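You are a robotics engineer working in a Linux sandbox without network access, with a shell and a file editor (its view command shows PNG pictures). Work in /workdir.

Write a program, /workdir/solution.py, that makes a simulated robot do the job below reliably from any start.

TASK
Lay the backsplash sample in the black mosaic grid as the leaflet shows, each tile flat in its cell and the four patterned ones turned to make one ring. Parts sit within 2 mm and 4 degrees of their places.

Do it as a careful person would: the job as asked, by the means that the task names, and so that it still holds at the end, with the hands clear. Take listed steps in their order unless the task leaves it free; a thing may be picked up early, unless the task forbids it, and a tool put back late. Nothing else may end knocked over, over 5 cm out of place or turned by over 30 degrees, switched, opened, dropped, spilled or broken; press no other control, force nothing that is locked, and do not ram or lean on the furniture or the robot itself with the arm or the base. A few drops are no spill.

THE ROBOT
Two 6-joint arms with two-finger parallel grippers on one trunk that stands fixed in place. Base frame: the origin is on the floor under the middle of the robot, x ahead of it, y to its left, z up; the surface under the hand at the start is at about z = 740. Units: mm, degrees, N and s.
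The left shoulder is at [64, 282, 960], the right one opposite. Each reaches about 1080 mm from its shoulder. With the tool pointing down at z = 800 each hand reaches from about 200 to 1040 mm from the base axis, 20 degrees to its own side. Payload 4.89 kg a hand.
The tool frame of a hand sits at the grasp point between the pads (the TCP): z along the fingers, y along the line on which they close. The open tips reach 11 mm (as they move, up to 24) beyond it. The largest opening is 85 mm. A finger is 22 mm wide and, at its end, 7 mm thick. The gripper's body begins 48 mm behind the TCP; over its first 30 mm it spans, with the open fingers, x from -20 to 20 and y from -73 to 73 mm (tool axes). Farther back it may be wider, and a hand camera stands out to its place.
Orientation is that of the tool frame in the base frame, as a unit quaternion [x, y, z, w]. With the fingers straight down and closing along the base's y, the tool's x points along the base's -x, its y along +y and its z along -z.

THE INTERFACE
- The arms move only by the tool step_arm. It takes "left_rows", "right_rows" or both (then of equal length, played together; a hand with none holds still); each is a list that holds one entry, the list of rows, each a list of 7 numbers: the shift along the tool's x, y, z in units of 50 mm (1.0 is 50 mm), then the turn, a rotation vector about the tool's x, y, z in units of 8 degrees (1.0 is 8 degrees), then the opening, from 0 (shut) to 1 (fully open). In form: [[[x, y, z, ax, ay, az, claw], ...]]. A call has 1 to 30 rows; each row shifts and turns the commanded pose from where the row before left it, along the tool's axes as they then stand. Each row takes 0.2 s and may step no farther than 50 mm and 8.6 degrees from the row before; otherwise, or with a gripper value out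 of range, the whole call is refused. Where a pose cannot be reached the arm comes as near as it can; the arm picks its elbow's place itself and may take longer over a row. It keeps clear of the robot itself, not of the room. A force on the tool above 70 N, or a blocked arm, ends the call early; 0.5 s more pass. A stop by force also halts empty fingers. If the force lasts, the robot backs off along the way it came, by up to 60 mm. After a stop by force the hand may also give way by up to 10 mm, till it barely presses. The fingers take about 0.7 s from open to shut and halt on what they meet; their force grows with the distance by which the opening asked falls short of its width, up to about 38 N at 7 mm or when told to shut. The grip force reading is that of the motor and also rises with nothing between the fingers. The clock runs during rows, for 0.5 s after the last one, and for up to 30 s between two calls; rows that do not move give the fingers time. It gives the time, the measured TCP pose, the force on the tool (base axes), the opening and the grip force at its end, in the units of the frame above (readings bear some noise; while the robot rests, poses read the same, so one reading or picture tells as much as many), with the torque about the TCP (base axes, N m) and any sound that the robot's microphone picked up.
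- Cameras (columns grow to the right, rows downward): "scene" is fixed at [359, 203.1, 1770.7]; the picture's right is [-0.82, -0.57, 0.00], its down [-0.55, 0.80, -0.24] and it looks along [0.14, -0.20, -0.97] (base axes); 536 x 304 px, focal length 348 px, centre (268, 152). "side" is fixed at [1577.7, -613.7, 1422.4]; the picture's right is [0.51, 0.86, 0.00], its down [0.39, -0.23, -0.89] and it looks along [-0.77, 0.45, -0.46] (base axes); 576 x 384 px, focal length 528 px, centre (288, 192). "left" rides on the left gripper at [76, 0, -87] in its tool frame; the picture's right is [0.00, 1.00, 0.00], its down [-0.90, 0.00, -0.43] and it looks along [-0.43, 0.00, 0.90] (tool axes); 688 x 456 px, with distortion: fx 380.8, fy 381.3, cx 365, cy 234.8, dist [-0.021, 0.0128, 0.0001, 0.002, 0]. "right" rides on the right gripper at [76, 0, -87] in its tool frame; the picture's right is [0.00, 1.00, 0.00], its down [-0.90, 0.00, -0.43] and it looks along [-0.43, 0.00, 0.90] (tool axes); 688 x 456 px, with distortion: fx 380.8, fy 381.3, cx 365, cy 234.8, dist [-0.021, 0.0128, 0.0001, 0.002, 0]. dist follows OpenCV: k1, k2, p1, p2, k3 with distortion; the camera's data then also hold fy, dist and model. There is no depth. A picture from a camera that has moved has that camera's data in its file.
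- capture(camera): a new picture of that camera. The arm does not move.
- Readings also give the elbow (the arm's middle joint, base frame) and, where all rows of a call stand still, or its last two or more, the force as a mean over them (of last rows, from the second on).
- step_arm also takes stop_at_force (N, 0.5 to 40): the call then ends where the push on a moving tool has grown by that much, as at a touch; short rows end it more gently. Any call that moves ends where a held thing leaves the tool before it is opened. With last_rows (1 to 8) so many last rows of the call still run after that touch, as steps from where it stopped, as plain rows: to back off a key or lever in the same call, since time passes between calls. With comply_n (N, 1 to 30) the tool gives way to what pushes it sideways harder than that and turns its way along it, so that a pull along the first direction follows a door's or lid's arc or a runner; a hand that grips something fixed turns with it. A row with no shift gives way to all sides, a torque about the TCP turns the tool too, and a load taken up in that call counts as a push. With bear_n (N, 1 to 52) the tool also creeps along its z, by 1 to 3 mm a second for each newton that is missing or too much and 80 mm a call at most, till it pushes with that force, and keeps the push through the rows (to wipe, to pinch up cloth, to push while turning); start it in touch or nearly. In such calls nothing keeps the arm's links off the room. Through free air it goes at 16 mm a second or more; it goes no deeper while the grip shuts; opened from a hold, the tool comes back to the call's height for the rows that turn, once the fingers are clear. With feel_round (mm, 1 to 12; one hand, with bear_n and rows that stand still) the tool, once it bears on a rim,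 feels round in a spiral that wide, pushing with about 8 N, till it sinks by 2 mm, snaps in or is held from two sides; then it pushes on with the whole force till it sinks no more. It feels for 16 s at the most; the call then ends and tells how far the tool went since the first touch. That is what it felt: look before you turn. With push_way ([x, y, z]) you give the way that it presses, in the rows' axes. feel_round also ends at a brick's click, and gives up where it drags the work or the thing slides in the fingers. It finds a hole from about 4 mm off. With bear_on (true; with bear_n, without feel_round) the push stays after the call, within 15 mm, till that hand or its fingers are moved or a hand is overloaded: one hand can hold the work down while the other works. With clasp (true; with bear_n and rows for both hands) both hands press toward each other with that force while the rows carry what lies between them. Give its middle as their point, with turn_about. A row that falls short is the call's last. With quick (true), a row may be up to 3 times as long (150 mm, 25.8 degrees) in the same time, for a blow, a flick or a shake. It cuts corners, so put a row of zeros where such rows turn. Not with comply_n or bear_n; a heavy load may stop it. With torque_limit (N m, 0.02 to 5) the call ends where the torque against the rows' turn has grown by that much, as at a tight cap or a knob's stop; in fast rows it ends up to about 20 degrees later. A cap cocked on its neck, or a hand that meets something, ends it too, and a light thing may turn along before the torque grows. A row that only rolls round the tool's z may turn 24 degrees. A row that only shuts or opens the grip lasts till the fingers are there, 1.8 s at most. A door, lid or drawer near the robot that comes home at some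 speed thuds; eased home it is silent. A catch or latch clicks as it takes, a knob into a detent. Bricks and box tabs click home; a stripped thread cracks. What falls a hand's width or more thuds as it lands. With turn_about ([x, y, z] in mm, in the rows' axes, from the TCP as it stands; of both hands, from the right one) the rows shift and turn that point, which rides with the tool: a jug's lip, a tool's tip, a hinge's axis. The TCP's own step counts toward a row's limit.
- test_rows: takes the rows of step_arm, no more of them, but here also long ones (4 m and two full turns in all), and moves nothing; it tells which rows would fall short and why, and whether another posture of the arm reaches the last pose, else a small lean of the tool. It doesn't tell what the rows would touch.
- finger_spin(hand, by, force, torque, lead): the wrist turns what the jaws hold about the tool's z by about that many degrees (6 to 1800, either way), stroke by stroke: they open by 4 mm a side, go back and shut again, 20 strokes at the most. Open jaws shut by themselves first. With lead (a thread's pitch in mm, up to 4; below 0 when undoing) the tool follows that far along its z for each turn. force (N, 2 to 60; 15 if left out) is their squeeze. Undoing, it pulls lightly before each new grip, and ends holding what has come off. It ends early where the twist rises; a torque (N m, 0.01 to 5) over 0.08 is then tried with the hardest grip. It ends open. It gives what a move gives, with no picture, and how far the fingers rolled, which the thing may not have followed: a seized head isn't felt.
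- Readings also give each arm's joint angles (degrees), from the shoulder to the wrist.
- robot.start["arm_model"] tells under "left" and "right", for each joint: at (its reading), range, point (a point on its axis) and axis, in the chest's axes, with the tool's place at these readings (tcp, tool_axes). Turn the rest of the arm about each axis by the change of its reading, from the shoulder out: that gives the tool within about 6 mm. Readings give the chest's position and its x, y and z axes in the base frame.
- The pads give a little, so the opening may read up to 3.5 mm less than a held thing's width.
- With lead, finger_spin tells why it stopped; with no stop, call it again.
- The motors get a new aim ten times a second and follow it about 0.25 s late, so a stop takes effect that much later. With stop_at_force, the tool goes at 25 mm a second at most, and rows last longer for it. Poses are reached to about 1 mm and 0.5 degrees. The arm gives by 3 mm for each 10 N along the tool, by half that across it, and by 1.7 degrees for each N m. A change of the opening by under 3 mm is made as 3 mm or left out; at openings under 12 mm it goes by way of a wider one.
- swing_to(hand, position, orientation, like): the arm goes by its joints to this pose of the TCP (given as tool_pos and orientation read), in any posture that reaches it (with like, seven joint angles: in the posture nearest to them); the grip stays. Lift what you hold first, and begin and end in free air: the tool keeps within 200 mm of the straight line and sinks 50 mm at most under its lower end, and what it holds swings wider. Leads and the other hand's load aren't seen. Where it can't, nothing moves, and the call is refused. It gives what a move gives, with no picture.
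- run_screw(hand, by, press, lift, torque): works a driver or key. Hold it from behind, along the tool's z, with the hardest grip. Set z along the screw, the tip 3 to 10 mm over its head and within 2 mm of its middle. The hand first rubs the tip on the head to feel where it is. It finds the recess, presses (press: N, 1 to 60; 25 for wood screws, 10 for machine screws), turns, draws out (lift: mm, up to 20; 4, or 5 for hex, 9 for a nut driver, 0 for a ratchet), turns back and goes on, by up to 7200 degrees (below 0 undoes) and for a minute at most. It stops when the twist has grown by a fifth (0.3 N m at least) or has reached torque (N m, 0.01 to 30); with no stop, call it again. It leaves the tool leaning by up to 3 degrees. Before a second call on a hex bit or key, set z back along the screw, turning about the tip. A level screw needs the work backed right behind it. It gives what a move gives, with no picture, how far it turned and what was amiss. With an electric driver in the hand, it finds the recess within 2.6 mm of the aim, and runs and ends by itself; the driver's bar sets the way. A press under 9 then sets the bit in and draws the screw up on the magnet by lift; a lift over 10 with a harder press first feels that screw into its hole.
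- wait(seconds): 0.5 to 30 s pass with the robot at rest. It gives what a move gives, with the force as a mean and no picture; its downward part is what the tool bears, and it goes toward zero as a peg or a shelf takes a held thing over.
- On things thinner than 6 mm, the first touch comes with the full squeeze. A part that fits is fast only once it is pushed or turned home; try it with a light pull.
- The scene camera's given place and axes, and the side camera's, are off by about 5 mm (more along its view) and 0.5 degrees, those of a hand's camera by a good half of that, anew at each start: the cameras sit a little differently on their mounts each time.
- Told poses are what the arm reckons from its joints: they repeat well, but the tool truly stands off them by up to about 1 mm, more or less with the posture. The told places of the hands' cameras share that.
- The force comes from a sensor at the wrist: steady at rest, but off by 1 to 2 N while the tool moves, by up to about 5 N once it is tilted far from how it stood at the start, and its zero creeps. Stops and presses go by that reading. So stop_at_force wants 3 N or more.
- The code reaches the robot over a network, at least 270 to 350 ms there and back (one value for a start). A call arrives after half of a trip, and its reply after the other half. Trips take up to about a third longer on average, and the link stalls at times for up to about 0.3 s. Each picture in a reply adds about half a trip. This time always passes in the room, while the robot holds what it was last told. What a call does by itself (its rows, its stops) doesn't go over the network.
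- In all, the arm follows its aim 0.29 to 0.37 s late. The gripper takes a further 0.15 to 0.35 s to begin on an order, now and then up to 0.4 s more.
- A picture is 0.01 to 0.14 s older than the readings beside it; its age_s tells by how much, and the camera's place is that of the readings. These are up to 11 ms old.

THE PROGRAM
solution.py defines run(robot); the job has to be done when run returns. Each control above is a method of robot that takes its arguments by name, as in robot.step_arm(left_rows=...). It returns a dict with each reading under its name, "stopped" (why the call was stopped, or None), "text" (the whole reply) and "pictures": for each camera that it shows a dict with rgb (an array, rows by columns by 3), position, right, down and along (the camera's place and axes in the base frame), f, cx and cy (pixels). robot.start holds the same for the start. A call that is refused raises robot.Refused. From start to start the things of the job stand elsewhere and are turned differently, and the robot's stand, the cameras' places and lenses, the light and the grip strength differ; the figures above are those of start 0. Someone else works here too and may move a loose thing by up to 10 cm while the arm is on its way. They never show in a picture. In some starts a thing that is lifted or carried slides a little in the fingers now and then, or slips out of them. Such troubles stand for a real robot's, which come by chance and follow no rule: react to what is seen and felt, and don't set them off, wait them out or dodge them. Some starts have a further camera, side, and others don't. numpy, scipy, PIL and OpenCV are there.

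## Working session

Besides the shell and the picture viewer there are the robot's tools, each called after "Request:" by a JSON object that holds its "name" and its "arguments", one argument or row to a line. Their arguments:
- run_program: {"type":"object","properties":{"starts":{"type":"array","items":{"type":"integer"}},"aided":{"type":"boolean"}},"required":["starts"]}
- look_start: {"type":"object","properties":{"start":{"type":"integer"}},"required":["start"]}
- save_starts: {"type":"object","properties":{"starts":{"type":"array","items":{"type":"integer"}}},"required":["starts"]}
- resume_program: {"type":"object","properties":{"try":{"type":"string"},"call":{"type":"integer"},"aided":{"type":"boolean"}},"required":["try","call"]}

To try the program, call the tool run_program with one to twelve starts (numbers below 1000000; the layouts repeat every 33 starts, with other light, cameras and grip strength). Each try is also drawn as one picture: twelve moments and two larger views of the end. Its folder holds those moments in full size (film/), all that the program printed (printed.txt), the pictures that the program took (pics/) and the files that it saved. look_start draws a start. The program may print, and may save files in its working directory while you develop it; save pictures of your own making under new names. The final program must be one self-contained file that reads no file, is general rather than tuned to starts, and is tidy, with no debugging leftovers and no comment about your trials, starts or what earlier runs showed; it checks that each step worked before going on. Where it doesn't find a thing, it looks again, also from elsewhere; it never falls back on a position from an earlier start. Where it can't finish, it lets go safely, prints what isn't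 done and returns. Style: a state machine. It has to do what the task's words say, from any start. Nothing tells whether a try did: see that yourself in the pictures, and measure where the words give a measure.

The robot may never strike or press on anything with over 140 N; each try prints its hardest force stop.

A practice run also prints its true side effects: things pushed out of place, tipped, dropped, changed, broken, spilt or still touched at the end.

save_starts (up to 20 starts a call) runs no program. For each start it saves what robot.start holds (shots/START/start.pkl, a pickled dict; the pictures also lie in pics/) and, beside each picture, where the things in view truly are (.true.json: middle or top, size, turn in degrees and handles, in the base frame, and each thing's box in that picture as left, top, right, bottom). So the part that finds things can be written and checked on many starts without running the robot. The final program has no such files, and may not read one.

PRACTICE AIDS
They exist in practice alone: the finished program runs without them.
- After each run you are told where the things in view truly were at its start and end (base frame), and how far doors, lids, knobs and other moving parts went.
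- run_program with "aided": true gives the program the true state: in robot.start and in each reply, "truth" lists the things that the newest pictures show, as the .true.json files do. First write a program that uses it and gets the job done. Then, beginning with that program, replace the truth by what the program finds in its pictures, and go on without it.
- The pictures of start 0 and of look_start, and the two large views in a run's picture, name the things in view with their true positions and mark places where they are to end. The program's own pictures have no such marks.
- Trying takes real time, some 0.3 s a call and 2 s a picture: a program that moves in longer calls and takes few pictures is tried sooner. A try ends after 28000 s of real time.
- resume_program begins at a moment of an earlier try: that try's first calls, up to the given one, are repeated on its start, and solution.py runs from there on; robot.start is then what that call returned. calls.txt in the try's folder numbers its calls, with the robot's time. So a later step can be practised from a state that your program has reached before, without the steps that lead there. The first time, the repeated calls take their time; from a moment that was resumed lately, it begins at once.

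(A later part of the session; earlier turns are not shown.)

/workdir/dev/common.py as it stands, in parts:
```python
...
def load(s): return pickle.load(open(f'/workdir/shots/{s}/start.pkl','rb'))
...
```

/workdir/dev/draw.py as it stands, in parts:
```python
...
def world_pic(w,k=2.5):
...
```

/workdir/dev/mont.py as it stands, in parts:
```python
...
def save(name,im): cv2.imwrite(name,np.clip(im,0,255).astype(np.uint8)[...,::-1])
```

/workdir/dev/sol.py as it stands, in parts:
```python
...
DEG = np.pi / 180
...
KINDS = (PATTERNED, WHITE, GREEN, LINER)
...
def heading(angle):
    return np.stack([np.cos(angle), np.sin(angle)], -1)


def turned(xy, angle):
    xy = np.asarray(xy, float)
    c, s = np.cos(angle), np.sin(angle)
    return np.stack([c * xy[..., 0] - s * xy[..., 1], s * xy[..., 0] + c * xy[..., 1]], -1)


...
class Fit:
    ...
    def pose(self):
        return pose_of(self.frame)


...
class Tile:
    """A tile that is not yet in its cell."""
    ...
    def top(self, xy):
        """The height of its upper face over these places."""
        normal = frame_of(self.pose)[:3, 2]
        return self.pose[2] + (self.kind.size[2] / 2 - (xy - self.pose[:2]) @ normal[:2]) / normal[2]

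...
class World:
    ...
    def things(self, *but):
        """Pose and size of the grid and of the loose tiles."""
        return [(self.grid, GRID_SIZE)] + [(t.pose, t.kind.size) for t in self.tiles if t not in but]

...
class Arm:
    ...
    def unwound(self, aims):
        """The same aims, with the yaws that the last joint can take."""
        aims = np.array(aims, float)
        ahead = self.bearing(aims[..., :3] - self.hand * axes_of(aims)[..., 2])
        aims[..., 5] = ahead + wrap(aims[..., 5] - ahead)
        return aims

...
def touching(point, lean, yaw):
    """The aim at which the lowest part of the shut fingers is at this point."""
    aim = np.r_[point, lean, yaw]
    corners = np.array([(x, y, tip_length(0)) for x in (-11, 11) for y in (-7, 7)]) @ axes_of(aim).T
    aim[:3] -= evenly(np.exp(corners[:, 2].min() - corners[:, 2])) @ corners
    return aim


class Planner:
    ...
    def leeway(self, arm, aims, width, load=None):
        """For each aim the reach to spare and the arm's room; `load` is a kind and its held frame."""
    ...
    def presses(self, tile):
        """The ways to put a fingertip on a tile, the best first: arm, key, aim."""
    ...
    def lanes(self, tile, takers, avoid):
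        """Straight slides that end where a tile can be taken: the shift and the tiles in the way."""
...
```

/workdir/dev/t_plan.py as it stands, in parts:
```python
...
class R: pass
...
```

```bash
cd /workdir/dev; cat collect.py build.sh exp.sh data.py common.py mont.py draw.py; cat ../solution.py | tail -60; ls ../runs
```

```text
"""Lays the backsplash sample in the mosaic grid, in the leaflet's order.

Lengths are in mm and angles in radians. A pose of a tile or of the grid is
[x, y, z, roll, pitch, yaw] of its middle in the base frame.
"""
import itertools
from dataclasses import dataclass, field

import cv2
import numpy as np
from scipy import ndimage
from scipy.spatial.transform import Rotation

DEG = np.pi / 180
UP = np.array([0.0, 0.0, 1.0])

# ---------------------------------------------------------------- the things

TABLE_Z = 740.0
GRID_SIZE = np.array([236.0, 276.0, 20.0])
GRID_FLOOR = 5.0        # heights over the grid's middle
GRID_RIDGE = 10.0
GRID_PLATE = 2.0
RIB_FOOT = 1.5          # half widths of a rib
RIB_CREST = 0.2


@dataclass(frozen=True)
class Kind:
    name: str
    size: tuple
    rounding: float
    turns: int          # in how many ways it looks the same from above


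PATTERNED = Kind("patterned", (48.0, 48.0, 10.0), 1.5, 1)
WHITE = Kind("long white", (100.0, 48.0, 10.0), 1.5, 2)
GREEN = Kind("green", (48.0, 48.0, 10.0), 1.5, 4)
LINER = Kind("blue liner", (100.0, 16.0, 16.0), 3.0, 2)
KINDS = (PATTERNED, WHITE, GREEN, LINER)

# The leaflet's steps: kind, x, y and yaw in the grid. A patterned tile has its
# yellow corner at its own (-x, -y), so these yaws turn the arcs into one ring.
PLAN = (
    [(PATTERNED, 26 * sx, 26 * sy, q * 90 * DEG)
     for q, (sx, sy) in enumerate([(1, 1), (-1, 1), (-1, -1), (1, -1)])]
    + [(WHITE, 0, 78 * s, 0.0) for s in (1, -1)]
    + [(WHITE, 78 * s, 0, 90 * DEG) for s in (1, -1)]
    + [(GREEN, 78 * sx, 78 * sy, 0.0) for sx in (1, -1) for sy in (1, -1)]
    + [(LINER, 52 * sx, 114 * sy, 0.0) for sx in (1, -1) for sy in (1, -1)]
)

RIBS = (
    [((104 * s, -124), (104 * s, 124)) for s in (1, -1)]
    + [((52 * s, -104), (52 * s, 104)) for s in (1, -1)]
    + [((0, 104 * s), (0, 124 * s)) for s in (1, -1)]
    + [((-104, y * s), (104, y * s)) for y in (52, 104, 124) for s in (1, -1)]
    + [((0, -52), (0, 52)), ((-52, 0), (52, 0))]
)

# ------------------------------------------------------------------ geometry


def unit(v):
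    v = np.asarray(v, float)
    return v / np.maximum(np.linalg.norm(v, axis=-1, keepdims=True), 1e-12)


def wrap(angle, period=2 * np.pi):
    return (angle + period / 2) % period - period / 2


def heading(angle):
    return np.stack([np.cos(angle), np.sin(angle)], -1)


def turned(xy, angle):
    xy = np.asarray(xy, float)
    c, s = np.cos(angle), np.sin(angle)
    return np.stack([c * xy[..., 0] - s * xy[..., 1], s * xy[..., 0] + c * xy[..., 1]], -1)


def frame_of(pose):
    """The 4 x 4 matrix of a pose."""
    frame = np.eye(4)
    frame[:3, :3] = Rotation.from_euler("xyz", pose[3:6]).as_matrix()
    frame[:3, 3] = pose[:3]
    return frame


def pose_of(frame):
    return np.r_[frame[:3, 3], Rotation.from_matrix(frame[:3, :3]).as_euler("xyz")]


def apply(frame, points):
    return points @ frame[:3, :3].T + frame[:3, 3]


def box(frame, size, centre=(0, 0, 0)):
    """A solid that can hide things from a camera."""
    return frame @ frame_of([*centre, 0, 0, 0]), np.asarray(size, float) / 2


def outline(xy, yaw, size, step=4.0):
    """Points round a rectangle."""
    a, b = size[0] / 2, size[1] / 2
    corners = np.array([(a, b), (-a, b), (-a, -b), (a, -b), (a, b)])
    points = [np.linspace(p, q, int(np.linalg.norm(q - p) / step) + 2)
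              for p, q in zip(corners, corners[1:])]
    return np.asarray(xy[:2]) + turned(np.vstack(points), yaw)


def gap_to(points, pose, size):
    """How far the points lie outside a rectangle (negative inside)."""
    over = np.abs(turned(points - pose[:2], -pose[5])) - np.asarray(size[:2]) / 2
    return np.linalg.norm(np.maximum(over, 0), axis=-1) + np.minimum(over.max(-1), 0)


def tip_length(width):
    """How far the finger tips reach beyond the TCP at an opening."""
    return np.interp(width, [0, 17, 34, 48, 60, 73, 85], [23.7, 23.8, 22.9, 21.2, 18.7, 15.3, 10.7])


def gripper_boxes(tool, width):
    tip, half = tip_length(width), width / 2
    boxes = []
    for s in (1, -1):
        boxes += [box(tool, (25, 9.5, 42), (0, s * (half + 3.7), tip - 20)),
                  box(tool, (22, 13, 50), (0, s * (half + 13), tip - 28)),
                  box(tool, (40, 80, 45), (0, s * (half + 36), tip - 58))]
    return boxes


def robust_solve(residuals, start, mean, sigma, scale, rounds=4):
    """Least squares that disregards outliers, with a prior on every unknown."""
    x = np.array(start, float)
    steps = np.minimum(sigma, 1.0) * 1e-3
    for _ in range(rounds):
        r = residuals(x)
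        slopes = np.stack([(residuals(x + d) - r) / s for d, s in zip(np.diag(steps), steps)], 1)
        weight = 1 / (1 + (r / scale) ** 2) ** 2 / max(scale, 1.0) ** 2
        normal = slopes.T @ (slopes * weight[:, None]) + np.diag(1 / sigma ** 2)
        x -= np.linalg.solve(normal, slopes.T @ (weight * r) + (x - mean) / sigma ** 2)
    return x, np.sqrt(np.diag(np.linalg.inv(normal)))


# -------------------------------------------------------------------- seeing


def camera_frame(picture):
    frame = np.eye(4)
    axes = np.array([picture["right"], picture["down"], picture["along"]], float).T
    frame[:3, :3] = Rotation.from_matrix(axes).as_matrix()
    frame[:3, 3] = picture["position"]
    return frame


class View:
    """A picture with its camera; `mount` corrects the camera's told place."""

    def __init__(self, picture, mount=np.zeros(6), tool=None, width=85.0):
        self.rgb = np.asarray(picture["rgb"], np.float32)
        self.grey = self.rgb.mean(2)
        self.focal = np.array([picture["f"], picture.get("fy", picture["f"])], float)
        self.centre = np.array([picture["cx"], picture["cy"]], float) - 0.5
        self.dist = np.array(picture.get("dist", np.zeros(5)), float)
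        self.told = camera_frame(picture)
        self.tool = tool
        self.blockers = [] if tool is None else gripper_boxes(tool, width)
        self.remount(mount)

    def remount(self, mount):
        self.frame = self.told @ frame_of(mount)
        self.eye = self.frame[:3, 3]

    def depth(self, points):
        return (points - self.eye) @ self.frame[:3, 2]

    def project(self, points):
        local = (points - self.eye) @ self.frame[:3, :3]
        z = np.maximum(local[..., 2], 1e-3)
        x, y = np.clip(local[..., 0] / z, -3, 3), np.clip(local[..., 1] / z, -3, 3)
        k1, k2, p1, p2, k3 = self.dist
        r = x * x + y * y
        radial = 1 + r * (k1 + r * (k2 + r * k3))
        bent = np.stack([x * radial + 2 * p1 * x * y + p2 * (r + 2 * x * x),
                         y * radial + 2 * p2 * x * y + p1 * (r + 2 * y * y)], -1)
        return bent * self.focal + self.centre

    def rays(self, pixels):
        """Directions through the pixels, each one mm deep."""
        matrix = np.array([[self.focal[0], 0, self.centre[0]], [0, self.focal[1], self.centre[1]], [0, 0, 1]])
        flat = cv2.undistortPoints(np.asarray(pixels, float).reshape(-1, 1, 2), matrix, self.dist)[:, 0]
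        return np.c_[flat, np.ones(len(flat))] @ self.frame[:3, :3].T

    def sees(self, points, others=(), border=4):
        """Which points lie in the picture and behind none of the solids."""
        pixels = self.project(points)
        limit = np.array(self.grey.shape[::-1]) - 1 - border
        seen = (pixels >= border).all(-1) & (pixels <= limit).all(-1) & (self.depth(points) > 20)
        for frame, half in itertools.chain(self.blockers, others):
            origin = (self.eye - frame[:3, 3]) @ frame[:3, :3]
            way = (points[seen] - self.eye) @ frame[:3, :3] + 1e-9
            a, b = (-half - origin) / way, (half - origin) / way
            enter, leave = np.minimum(a, b).max(-1), np.maximum(a, b).min(-1)
            seen[seen] = (enter > leave) | (enter > 1) | (leave < 0)
        return seen

    def sample(self, image, pixels):
        pixels = np.asarray(pixels, np.float32)
        return cv2.remap(image, pixels[..., 0], pixels[..., 1], cv2.INTER_LINEAR,
                         borderMode=cv2.BORDER_REPLICATE)


@dataclass
class Edges:
    """Points of a body's outline with the lines on which a picture shows them."""
    view: View
    points: np.ndarray
    found: np.ndarray
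    normals: np.ndarray
    sought: int

    def misses(self, frame):
        return ((self.view.project(apply(frame, self.points)) - self.found) * self.normals).sum(-1)


def trace(view, frame, contour, contrast, reach, others):
    """Looks across a predicted outline for the nearest clear edge.

    The contour gives points, tangents and outward directions in the body's
    frame; `contrast` turns colour profiles into edge strengths (1 is clear).
    """
    points, tangents, outward = contour
    seen = view.sees(apply(frame, points), others) & view.sees(apply(frame, points + outward), others)
    points, tangents, outward = points[seen], tangents[seen], outward[seen]
    if len(points) == 0:
        return Edges(view, points, points[:, :2], points[:, :2], 0)
    at = view.project(apply(frame, points))
    along = unit(view.project(apply(frame, points + tangents)) - at)
    normals = along[:, ::-1] * [1, -1]
    normals *= np.sign(((view.project(apply(frame, points + outward)) - at) * normals).sum(-1))[:, None]
    offsets = np.arange(-reach - 1.5, reach + 1.6, 0.5)
    across = at[:, None] + offsets[:, None] * normals[:, None]
    profiles = np.mean([view.sample(view.rgb, across + k * along[:, None]) for k in (-1.5, 0, 1.5)], 0)
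    strength = contrast(profiles[:, :-4], profiles[:, 4:], points)
    offsets = offsets[2:-2]
    middle = strength[:, 1:-1]
    peaks = (middle >= strength[:, :-2]) & (middle > strength[:, 2:]) & (middle > 1)
    merit = np.where(peaks, np.sqrt(np.abs(middle)) * np.exp(-0.5 * (offsets[1:-1] / reach) ** 2), 0)
    rows, best = np.flatnonzero(merit.max(1) > 0), merit.argmax(1) + 1
    before, top, after = (strength[rows, best[rows] + k] for k in (-1, 0, 1))
    shift = offsets[best[rows]] + 0.25 * (before - after) / (before - 2 * top + after)
    return Edges(view, points[rows], at[rows] + shift[:, None] * normals[rows], normals[rows], len(points))


@dataclass
class Fit:
    pose: np.ndarray
    spread: np.ndarray
    support: int        # outline points that the picture bears out
    share: float        # of those in sight
    edges: list


def fit_outline(views, contour_for, contrast, pose, sigma, slack, others=()):
    """Moves a body, at most about `slack` mm, till its outline meets the pictures'."""
    mean = np.array(pose, float)
    pose, spread, edges = mean, sigma, []
    for share in (1, 0.6, 0.35, 0, 0):
        frame, edges, scale = frame_of(pose), [], 0
        for view in views:
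            reach = max(2.0, round(share * slack * view.focal[0] / np.linalg.norm(view.eye - pose[:3])))
            eye = (view.eye - frame[:3, 3]) @ frame[:3, :3]
            edges.append(trace(view, frame, contour_for(eye), contrast, reach, others))
            scale = max(scale, reach * 0.5)
        if sum(len(e.points) for e in edges) < 8:
            return Fit(mean, sigma, 0, 0.0, [])
        pose, spread = robust_solve(lambda x: np.concatenate([e.misses(frame_of(x)) for e in edges]),
                                    pose, mean, sigma, scale, rounds=3)
    support = sum(int((np.abs(e.misses(frame_of(pose))) < 1.0).sum()) for e in edges)
    return Fit(pose, spread, support, support / sum(e.sought for e in edges), edges)


def line_contour(start, end, step, trim, outward, profile, eye):
    """One side of a long straight body: of its cross-section's corners, given
    as (outward, up), the one that stands out farthest as seen from the eye."""
    start, end = np.array([*start, 0.0]), np.array([*end, 0.0])
    tangent, length = unit(end - start), np.linalg.norm(end - start)
    eye_out, eye_up = (eye - start) @ outward, eye[2]
    out, up = max(profile, key=lambda c: (c[0] - eye_out) / (eye_up - c[1]))
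    spots = np.linspace(trim, length - trim, max(2, int((length - 2 * trim) / step) + 1))
    points = start + spots[:, None] * tangent + out * outward + up * UP
    return points, np.tile(tangent, (len(spots), 1)), np.tile(outward, (len(spots), 1))


def grid_contour(eye):
    parts = []
    for start, end in RIBS:
        side = np.cross(unit(np.subtract([*end, 0], [*start, 0])), UP)
        for s in (1, -1):
            parts.append(line_contour(start, end, 5.0, 5.0, s * side,
                                      [(RIB_FOOT, GRID_FLOOR), (RIB_CREST, GRID_RIDGE)], eye))
    a, b, c = GRID_SIZE / 2
    corners = [(a, b), (-a, b), (-a, -b), (a, -b), (a, b)]
    for start, end in zip(corners, corners[1:]):
        side = np.cross(unit(np.subtract([*end, 0], [*start, 0])), UP)
        parts.append(line_contour(start, end, 6.0, 5.0, side, [(0, -c), (0, GRID_PLATE)], eye))
    return tuple(np.vstack(p) for p in zip(*parts))


def dark_to_light(inner, outer, _points):
    inner, outer = inner.mean(-1), outer.mean(-1)
    return (outer - inner) / 7.0 * (outer > 1.15 * inner)


# ------------------------------------------------------------------ the arms
#
# An aim is [x, y, z, lean x, lean y, yaw] of a TCP. The lean says which way and
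# how far the fingers point off the vertical; the camera looks along the yaw.

DOWN = Rotation.from_euler("y", np.pi)
OPEN = 85.0
ROW_SHIFT, ROW_TURN, MOST_ROWS = 50.0, 8 * DEG, 30


class Trouble(Exception):
    """A step did not work out."""


def axes_of(aims):
    aims = np.asarray(aims, float)
    zero = np.zeros_like(aims[..., 0])
    lean = Rotation.from_rotvec(np.stack([aims[..., 4], -aims[..., 3], zero], -1))
    return (lean * Rotation.from_rotvec(np.stack([zero, zero, aims[..., 5]], -1)) * DOWN).as_matrix()


def tool_frame(aim):
    frame = np.eye(4)
    frame[:3, :3], frame[:3, 3] = axes_of(aim), aim[:3]
    return frame


def aim_of(frame):
    point = frame[:3, 2]
    lean = unit(point[:2]) * np.arctan2(np.hypot(*point[:2]), -point[2])
    upright = Rotation.from_rotvec([-lean[1], lean[0], 0]).as_matrix() @ frame[:3, :3]
    return np.r_[frame[:3, 3], lean, np.arctan2(-upright[1, 0], -upright[0, 0])]


def moved(aim, x=0.0, y=0.0, z=0.0):
    return np.asarray(aim, float) + [x, y, z, 0, 0, 0]


def at_height(aim, z):
    return moved(aim, z=z - aim[2])


def between(aims, shift, turn):
    """The way through the aims, in steps no longer than these."""
    way = [aims[0]]
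    for a, b in zip(aims, aims[1:]):
        count = max(np.linalg.norm(b[:3] - a[:3]) / shift,
                    (abs(b[5] - a[5]) + np.linalg.norm(b[3:5] - a[3:5])) / turn)
        way += list(np.linspace(a, b, int(np.ceil(count - 1e-6)) + 1)[1:])
    return np.array(way)


def hand_spheres(width):
    """Centres (tool frame) and radii of balls that hold the gripper and its camera."""
    half, tip = width / 2, tip_length(width)
    balls = [(0, 0, z, 42) for z in (-85, -115, -145, -175, -205, -240, -265)]
    balls += [(50, 0, -115, 24), (86, 0, -104, 33)]
    for s in (1, -1):
        balls += [(0, s * (half + 5), tip - 24, 16), (0, s * (half + 10), tip - 45, 20),
                  (0, s * min(half + 22, 54), -52, 22), (0, s * 42, -72, 24)]
    return np.array(balls, float)


class Arm:
    def __init__(self, robot, side, readings):
        self.robot, self.side, self.readings = robot, side, readings
        model = robot.start["arm_model"][side]
        point, axis = np.array(model["point"]), np.array(model["axis"])

        def apart(p, joint):
            return np.linalg.norm(np.cross(p - point[joint], axis[joint]))

        self.base = point[0] + robot.start["chest position"]
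        self.upper, self.fore = apart(point[3], 1), apart(point[4], 3)
        self.wrist, self.hand = apart(point[5], 6), apart(np.array(model["tcp"]), 5)
        across = np.cross(UP, np.cross(axis[1], UP))
        self.offsets = [(point[k] - point[0]) @ across for k in (1, 3, 5)]
        self.roll_range = model["range"][6][1] * DEG
        self.lens = np.linalg.inv(self.tool) @ camera_frame(robot.start["pictures"][side])
        self.mount, self.calibrated = np.zeros(6), False
        self.opening = OPEN

    @property
    def tool(self):
        frame = np.eye(4)
        frame[:3, :3] = Rotation.from_quat(self.readings[self.side + "_orientation"]).as_matrix()
        frame[:3, 3] = self.readings[self.side + "_tool_pos"]
        return frame

    @property
    def aim(self):
        return self.unwound(aim_of(self.tool))

    @property
    def width(self):
        return self.readings[self.side + "_gripper_width"]

    @property
    def force(self):
        return np.array(self.readings[self.side + "_ft_force"], float)

    def bearing(self, wrists):
        """The heading of the plane in which the arm stands to put its wrist there."""
        way = wrists - self.base
        reach = np.maximum(np.hypot(way[..., 0], way[..., 1]), abs(self.offsets[2]) + 1)
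        return np.arctan2(way[..., 1], way[..., 0]) - np.arcsin(self.offsets[2] / reach)

    def unwound(self, aims):
        """The same aims, with the yaws that the last joint can take."""
        aims = np.array(aims, float)
        ahead = self.bearing(aims[..., :3] - self.hand * axes_of(aims)[..., 2])
        aims[..., 5] = ahead + wrap(aims[..., 5] - ahead)
        return aims

    def posture(self, aims, width):
        """For each aim: mm of reach to spare (below 0 if none), and balls that hold the arm."""
        axes = axes_of(aims)
        wrist = aims[:, :3] - self.hand * axes[:, :, 2]
        bearing = self.bearing(wrist)
        ahead = np.c_[heading(bearing), np.zeros(len(aims))]
        across = np.cross(UP, ahead)
        link = unit(np.cross(axes[:, :, 2], across))
        knuckle = wrist - self.wrist * link
        u, v = ((knuckle - self.base) * ahead).sum(1), knuckle[:, 2] - self.base[2]
        span = np.hypot(u, v)
        spare = np.minimum(self.upper + self.fore - span, span - 190)
        roll = np.arctan2((np.cross(-axes[:, :, 0], link) * axes[:, :, 2]).sum(1),
                          -(axes[:, :, 0] * link).sum(1))
        roll += np.round((aims[:, 5] - bearing - roll) / (2 * np.pi)) * 2 * np.pi
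        spare[np.abs(roll) > self.roll_range - 4 * DEG] = -100
        spare[np.abs((axes[:, :, 2] * across).sum(1)) > np.cos(25 * DEG)] = -100
        bend = np.clip((self.upper ** 2 + span ** 2 - self.fore ** 2) / (2 * self.upper * span), -1, 1)
        rise = np.arctan2(v, u) + np.arccos(bend)
        elbow = self.base + self.upper * (np.cos(rise)[:, None] * ahead + np.sin(rise)[:, None] * UP)
        end = knuckle - self.offsets[2] * across
        upper, fore = self.offsets[0] * across, self.offsets[1] * across
        capsules = [(self.base + upper, elbow + upper, 56, 9), (elbow + upper, elbow + fore, 62, 3),
                    (elbow + fore, end + fore, 42, 11), (end + fore - 0.15 * upper, knuckle, 44, 5),
                    (knuckle - 25 * link, wrist, 44, 4)]
        hand = hand_spheres(width)
        centres = [a + k * (b - a) for a, b, _, count in capsules for k in np.linspace(0, 1, count)]
        centres = np.concatenate([np.stack(centres, 1),
                                  aims[:, None, :3] + np.einsum("nij,kj->nki", axes, hand[:, :3])], 1)
        radii = np.r_[[r for _, _, r, count in capsules for _ in range(count)], hand[:, 3]]
        return spare, centres, radii

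    def rows(self, aims, step):
        way = between([self.aim, *aims], step, ROW_TURN)
        axes, rows = axes_of(way), []
        for k in range(1, len(way)):
            shift = (way[k, :3] - way[k - 1, :3]) @ axes[k - 1] / ROW_SHIFT
            turn = Rotation.from_matrix(axes[k - 1].T @ axes[k]).as_rotvec() / ROW_TURN
            rows.append([*map(float, shift), *map(float, turn), self.opening / OPEN])
        return rows

    def still(self, count):
        return [[0.0] * 6 + [self.opening / OPEN]] * count

    def play(self, rows, **options):
        """Plays rows; tells why they were stopped, if they were."""
        for k in range(0, len(rows), MOST_ROWS):
            reply = self.robot.step_arm(**{self.side + "_rows": [rows[k:k + MOST_ROWS]]}, **options)
            self.readings.update(reply)
            if reply["stopped"]:
                return reply["stopped"]
        return None

    def move(self, *aims, step=45.0, **options):
        return self.play(self.rows(aims, step) + self.still(1), **options)

    def grip(self, opening):
        self.opening = float(np.clip(opening, 0, OPEN))
        return self.play(self.still(3))

    def look(self):
        picture = self.robot.capture(camera=self.side)["pictures"][self.side]
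        return View(picture, self.mount, camera_frame(picture) @ np.linalg.inv(self.lens), self.width)


import pickle
def run(robot):
    readings=dict(robot.start); arms=[Arm(robot,s,readings) for s in ('left','right')]; log=[]
    def snap(a,tag):
        p=robot.capture(camera=a.side)['pictures'][a.side]; log.append((tag,a.side,p,camera_frame(p)@np.linalg.inv(a.lens),a.width))
    def both(f):
        rows=[a.rows(f(a,s),45) for a,s in zip(arms,(1,-1))]; n=max(map(len,rows))+1
        rows=[r+a.still(n-len(r)) for r,a in zip(rows,arms)]
        r=robot.step_arm(left_rows=[rows[0]],right_rows=[rows[1]]); readings.update(r)
        for l in r['text'].split('\n'):
            if 'reach' in l or 'stopp' in l: print(l)
    both(lambda a,s:[at_height(a.aim,1150)])
    for lean,x,z in ((-9,455,1245),(27,490,1280)):
        for k,(dx,dy) in enumerate(((0,0),(0,80),(1,0))):
            t=(lean+25)*DEG
            both(lambda a,s:[np.array([x-70*dx*np.cos(t),s*(230+dy),z-70*dx*np.sin(t),lean*DEG,0,0])])
            for a in arms: snap(a,f'high {lean} {k}')
    both(lambda a,s:[np.array([330,s*520,1240,0,0,0])])
    r=robot.capture(camera='scene'); log.append(('scene','scene',r['pictures']['scene'],None,0))
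    g=[t for t in r['truth'] if t['name']=='mosaic grid'][0]; yaw=((g['yaw']+135)%180-135)*DEG
    for u,v in ((-270,-30),(0,-90),(300,-20)):
        P=np.array(g['centre'][:2])+turned([u,v],yaw); a=arms[0] if P[1]>100 and yaw<-20*DEG else arms[1]
        d=P-a.base[:2]; D=np.linalg.norm(d); e=d/D; cam=np.clip(D-60,300,720); t=np.arctan2(D-cam,430); lean=max(t-18*DEG,-10*DEG)
        aim=np.r_[a.base[:2]+e*(cam+76),1090,e*lean,np.arctan2(e[1],e[0])]
        if P[0]<450: aim=np.r_[P+[80,0],1090,0,0,a.bearing(np.r_[P,0])-160*DEG if a.side=='right' else 0]
        a.move(at_height(aim,1150),aim); snap(a,f'mid {u}')
        a.move(at_height(aim,1150),np.array([330,520*np.sign(a.base[1]),1240,0,0,0]))
    pickle.dump(log,open('log.pkl','wb'))
#!/bin/bash
cd /workdir/dev; cat parts/[0-9]*.py > sol.py
#!/bin/bash
# usage: exp.sh file.py  -> solution.py = library parts + experiment
cd /workdir/dev; cat parts/[0-5]*.py $1 > ../solution.py
import glob,pickle,re,numpy as np
import sol
from sol import *
from common import *
NAMES={'patterned tile':PATTERNED,'long white tile':WHITE,'green tile':GREEN,'blue liner tile':LINER}
def things(s):
    T=truth(s%33); g=[t for t in T if 'grid' in t['name']][0]
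    P=lambda t:np.array([*t['centre'],0,0,t['yaw']*DEG])
    return P(g),[(NAMES[t['name']],P(t)) for t in T if t['name'] in NAMES]
def survey(f): return [(l[0],l[1],View(l[2],tool=l[3],width=l[4])) for l in pickle.load(open(f,'rb'))]
def surveys():
    for f in sorted(glob.glob('../runs/009_*/log.pkl')+glob.glob('../runs/013_*/log.pkl')+glob.glob('../runs/014_*/log.pkl')):
        yield int(re.search(r'start(\d+)',f)[1]),survey(f)
def start_views(s):
    d=load(s); out=[]
    for n,p in d['pictures'].items():
        tool=None
        if n in('left','right'):
            tool=np.eye(4); tool[:3,:3]=Rotation.from_quat(d[n+'_orientation']).as_matrix(); tool[:3,3]=d[n+'_tool_pos']
        out.append(('start',n,View(p,tool=tool)))
    return out
import pickle, json, glob, numpy as np, cv2
def load(s): return pickle.load(open(f'/workdir/shots/{s}/start.pkl','rb'))
def truth(s):
    seen={}
    for f in glob.glob(f'/workdir/shots/{s}/pics/*.true.json'):
        for t in json.load(open(f))['things']:
            seen[(t['name'],tuple(t['centre']))]=t
    return list(seen.values())
import pickle,sys,numpy as np,cv2
def montage(ims,cols,w=None,labels=None):
    if w: ims=[cv2.resize(i,(w,int(w*456/688)),interpolation=cv2.INTER_AREA) for i in ims]
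    ims=[np.ascontiguousarray(np.clip(i,0,255).astype(np.uint8)) for i in ims]
    if labels:
        for i,l in zip(ims,labels): cv2.putText(i,str(l),(3,12),0,0.45,(255,255,0),1)
    while len(ims)%cols: ims.append(np.zeros_like(ims[0]))
    return np.vstack([np.hstack(ims[k:k+cols]) for k in range(0,len(ims),cols)])
def save(name,im): cv2.imwrite(name,np.clip(im,0,255).astype(np.uint8)[...,::-1])
from data import *
from mont import *
lut=cv2.applyColorMap(np.arange(256,dtype=np.uint8),cv2.COLORMAP_JET)[:,0,::-1]
COL={'patterned':(255,200,0),'long white':(255,255,255),'green':(0,200,0),'blue liner':(60,120,255)}
def world_pic(w,k=2.5):
    room=w.room
    im=np.where((room.usable>0)[...,None],np.array([110,90,60]),np.where((room.inland>0)[...,None],np.array([60,50,30]),0))
    im=np.where((room.top>0)[...,None],lut[np.clip((room.top-760)/280*255,0,255).astype(int)],im)
    im=cv2.resize(im[::-1,::-1].astype(np.uint8),None,fx=k,fy=k,interpolation=0)
    px=lambda xy:np.round(((AREA_HIGH-xy)/5+.5)[...,::-1]*k).astype(np.int32)
    cv2.polylines(im,[px(outline(w.grid,w.grid[5],GRID_SIZE))],True,(200,200,200))
    for t in w.tiles: cv2.fillPoly(im,[px(outline(t.pose,t.pose[5],t.kind.size))],COL[t.kind.name])
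    for y in (420,-420): cv2.circle(im,tuple(px(np.array([60.,y]))),int(915/5*k),(255,0,255))
    return im
    def rows(self, aims, step):
        way = between([self.aim, *aims], step, ROW_TURN)
        axes, rows = axes_of(way), []
        for k in range(1, len(way)):
            shift = (way[k, :3] - way[k - 1, :3]) @ axes[k - 1] / ROW_SHIFT
            turn = Rotation.from_matrix(axes[k - 1].T @ axes[k]).as_rotvec() / ROW_TURN
            rows.append([*map(float, shift), *map(float, turn), self.opening / OPEN])
        return rows

    def still(self, count):
        return [[0.0] * 6 + [self.opening / OPEN]] * count

    def play(self, rows, **options):
        """Plays rows; tells why they were stopped, if they were."""
        for k in range(0, len(rows), MOST_ROWS):
            reply = self.robot.step_arm(**{self.side + "_rows": [rows[k:k + MOST_ROWS]]}, **options)
            self.readings.update(reply)
            if reply["stopped"]:
                return reply["stopped"]
        return None

    def move(self, *aims, step=45.0, **options):
        return self.play(self.rows(aims, step) + self.still(1), **options)

    def grip(self, opening):
        self.opening = float(np.clip(opening, 0, OPEN))
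        return self.play(self.still(3))

    def look(self):
        picture = self.robot.capture(camera=self.side)["pictures"][self.side]
        return View(picture, self.mount, camera_frame(picture) @ np.linalg.inv(self.lens), self.width)



import pickle
def run(robot):
    readings=dict(robot.start); L,R=[Arm(robot,s,readings) for s in ('left','right')]; log=[]
    def T(a,name,xy):
        r=robot.capture(camera=a.side)
        c=[t for t in r['truth'] if name in t['name']]
        t=min(c,key=lambda t:np.linalg.norm(np.array(t['centre'][:2])-xy)); return np.array([*t['centre'],t['yaw'],t['tilt']])
    for a,s in ((L,1),(R,-1)): a.move(at_height(a.aim,1150)); 
    L.move(np.array([330,520,1240,0,0,0]))
    a=R; g=np.array([594,42.])
    a.move(np.r_[g+[0,-60],950,0,0,90*DEG]); t0=T(a,'grid',g); print(t0)
    for w,n,dy,at in ((0,8,0,86),(0,12,0,86),(0,10,90*DEG,90),(0,20,0,66),(0,28,0,66)):
        a.grip(w)
        yaw=wrap(t0[3]*DEG,np.pi); v=turned([0,1],yaw); P=t0[:2]-v*at
        aim=np.r_[P,755.4+tip_length(w)+8,0,0,yaw+90*DEG-dy]
        a.move(moved(aim,z=30),aim); f0=a.force
        a.move(moved(aim,z=-12),step=2,stop_at_force=3); print('--',w,n,round(dy/DEG),at,'touch',round(a.aim[2]-tip_length(w),1))
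        a.play(a.still(5),bear_n=n); p0=a.aim
        for k in range(2):
            s=a.play(a.rows([moved(a.aim,*(-v*(15 if at>70 else 10)))],3),bear_n=n); print('pull',s,(a.force-f0).round(1),(a.aim-p0)[:3].round(1),a.width)
        a.move(moved(a.aim,*(v*3),z=6),moved(a.aim,z=80)); t1=T(a,'grid',g); print(t1-t0); t0=t1
        if t1[1]<5:
            a.grip(85); P=t1[:2]-v*(138+11+8); aim=np.r_[P,744+tip_length(85),0,0,yaw+90*DEG]
            a.move(at_height(aim,830),aim); f0=a.force
            s=a.move(moved(a.aim,*(v*(12+42-t1[1]))),step=4,stop_at_force=30)
            a.move(moved(a.aim,*(-v*5)),moved(a.aim,z=120)); t0=T(a,'grid',g); print('pushed',s,t0)
002_start1
004_start1
005_start1
006_start30
007_start10
007_start4
008_start0
008_start12
009_start33
009_start35
009_start40
009_start41
009_start44
009_start46
009_start49
009_start50
009_start53
009_start54
009_start60
009_start61
010_start0
011_start0
012_start0
```

View /workdir/start0/pics/000_scene.png

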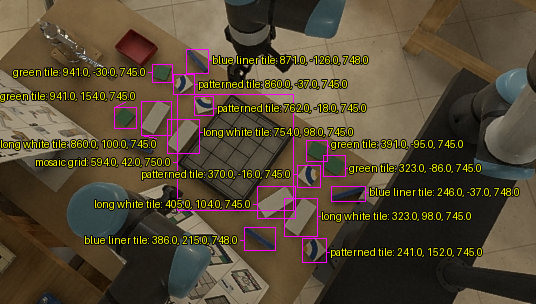

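View /workdir/start0/pics/000_side.png

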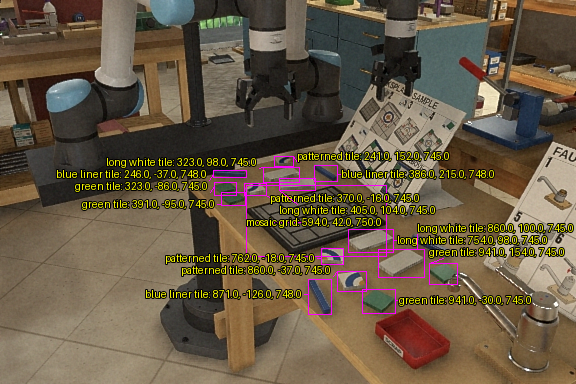

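```bash
cd /workdir/dev; ./build.sh; cat > t_stuck.py <<'E'
from t_plan import *
from draw import *
ims=[]
for s,xy in ((41,(984,144)),(50,(1046,69)),(54,(1038,87)),(61,(1032,72))):
    w=pickle.load(open(f'cache/w{s}.pkl','rb')); g,T=things(s)
    for t in w.tiles: t.kind=[k for k in KINDS if k==t.kind][0]
    extra=[t for t in w.tiles if not any(k is t.kind and np.linalg.norm(t.pose[:2]-q[:2])<20 for k,q in T)]
    w.tiles=[Tile(k,q,1) for k,q in T]+extra[:16-len(T)]
    r=R(); r.start=load(s%33); rd=dict(r.start); arms=[Arm(r,x,rd) for x in ('left','right')]; P=Planner(w,arms)
    tile=min(w.tiles,key=lambda t:np.linalg.norm(t.pose[:2]-xy))
    pr=P.presses(tile); ln=P.lanes(tile,arms,())
    print(s,'presses',len(pr),[p[1] for p in pr[:3]],'lanes',[(l[0].round().tolist(),len(l[1])) for l in ln[:4]])
    ims.append(world_pic(w,2.0))
save('o.png',np.vstack([np.hstack(ims[:2]),np.hstack(ims[2:])]))
E
python3 t_stuck.py
```

```text
41 presses 0 [] lanes [([-56.0, -21.0], 0), ([-69.0, -58.0], 0), ([-69.0, -12.0], 1), ([-61.0, -35.0], 1)]
50 presses 0 [] lanes [([-161.0, -135.0], 1), ([-170.0, 0.0], 2), ([-167.0, -30.0], 2), ([-177.0, 31.0], 2)]
54 presses 0 [] lanes [([-128.0, 23.0], 1), ([-132.0, 48.0], 1), ([-140.0, 0.0], 1), ([-148.0, -26.0], 1)]
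61 presses 0 [] lanes [([-165.0, -95.0], 1), ([-153.0, -129.0], 1), ([-179.0, -65.0], 2), ([-135.0, -161.0], 2)]
```

View /workdir/dev/o.png

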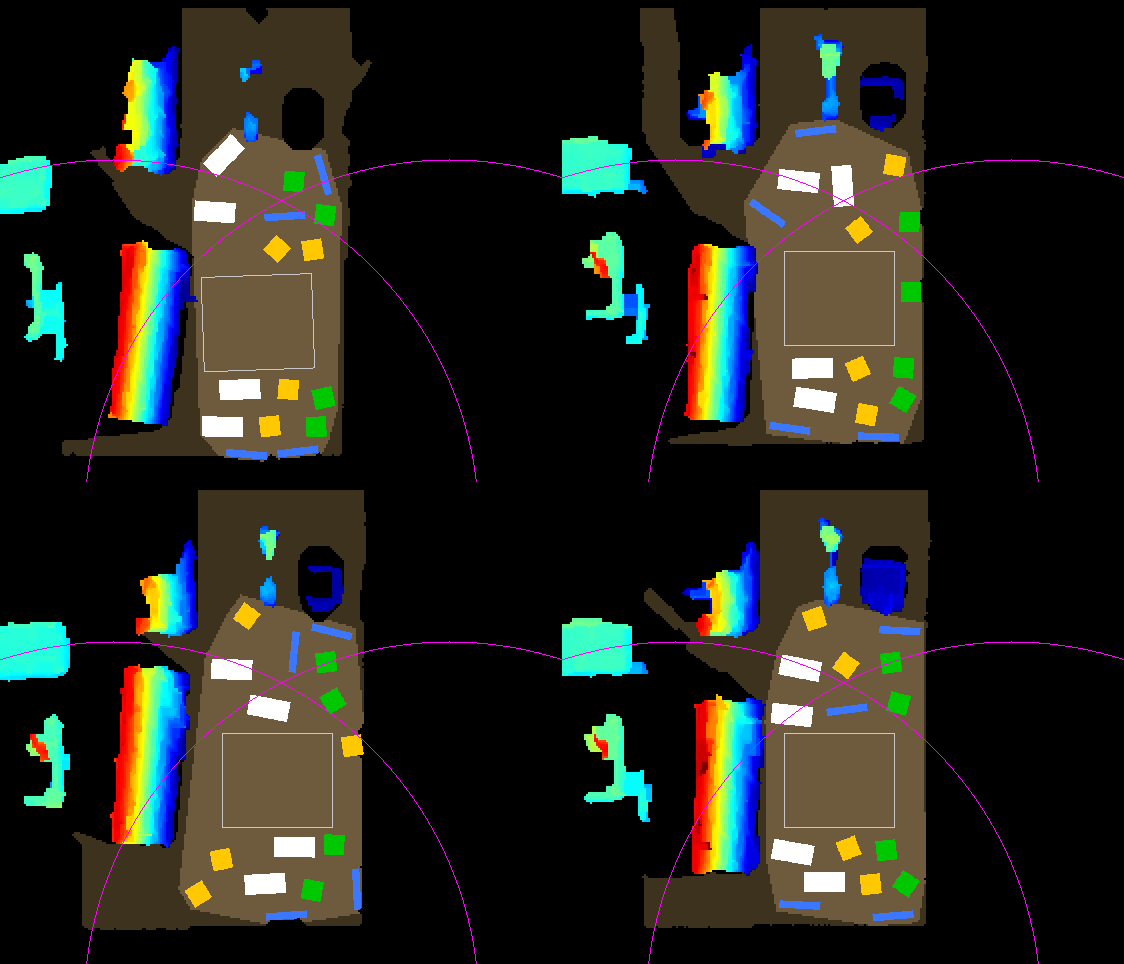

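```bash
cd /workdir/dev; cat > t_stuck.py <<'E'
from t_plan import *
for s,xy in ((41,(984,144)),(50,(1046,69)),(54,(1038,87)),(61,(1032,72))):
    w=pickle.load(open(f'cache/w{s}.pkl','rb')); g,T=things(s)
    for t in w.tiles: t.kind=[k for k in KINDS if k==t.kind][0]
    w.tiles=[Tile(k,q,1) for k,q in T]
    r=R(); r.start=load(s%33); rd=dict(r.start); arms=[Arm(r,x,rd) for x in ('left','right')]; P=Planner(w,arms)
    tile=min(w.tiles,key=lambda t:np.linalg.norm(t.pose[:2]-xy))
    for arm in arms:
        outward=np.arctan2(*(tile.pose[:2]-arm.base[:2])[::-1]); room=np.array(tile.kind.size[:2])/2-8
        opts=list(itertools.product((-1,0,1),(-1,0,1),range(10,64,4),range(-60,61,10),(0,45,-45,90,-90)))
        aims=[]
        for a,b,lean,sw,tu in opts:
            p=tile.pose[:2]+turned(room*[a,b],tile.pose[5]); way=outward+sw*DEG
            aims.append(touching(np.r_[p,tile.top(p)],lean*DEG*heading(way),way+tu*DEG))
        aims=arm.unwound(aims); sp,ro=P.leeway(arm,aims,0)
        for name,e in (('min',np.minimum(sp,ro)),('room|reach',np.where(sp>-7,ro,-999))):
            k=e.argmax(); print(s,arm.side,name,opts[k],'spare',sp[k].round(),'room',ro[k].round())
    print('leaflet top',w.room.top[(w.room.xy[...,0]<800)&(abs(w.room.xy[...,1]-300)<100)].max())
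E
python3 t_stuck.py
```

```text
41 left min (1, 1, 22, 60, -45) spare 33.0 room 31.0
41 left room|reach (1, 1, 22, 60, -45) spare 33.0 room 31.0
41 right min (1, 1, 42, 10, 45) spare -0.0 room 4.0
41 right room|reach (1, 1, 38, 0, 90) spare -5.0 room 4.0
leaflet top 1016.2192279669059
50 left min (1, -1, 50, 30, 90) spare 21.0 room -13.0
50 left room|reach (1, -1, 50, 30, 90) spare 21.0 room -13.0
50 right min (-1, -1, 50, 0, 90) spare -13.0 room -9.0
50 right room|reach (-1, -1, 58, 0, 90) spare -7.0 room -29.0
leaflet top 1125.8926796376902
54 left min (-1, -1, 34, 20, -45) spare 14.0 room 12.0
54 left room|reach (-1, -1, 34, 30, 45) spare 6.0 room 20.0
54 right min (-1, -1, 46, 0, 90) spare -12.0 room -9.0
54 right room|reach (-1, -1, 50, 0, 90) spare -7.0 room -15.0
leaflet top 1023.1800102263162
61 left min (1, 0, 50, 40, -45) spare 3.0 room -14.0
61 left room|reach (1, 0, 50, 40, -45) spare 3.0 room -14.0
61 right min (1, 1, 46, 0, 45) spare -7.0 room -5.0
61 right room|reach (1, 1, 46, 0, 45) spare -7.0 room -5.0
leaflet top 1112.8417008823644
```

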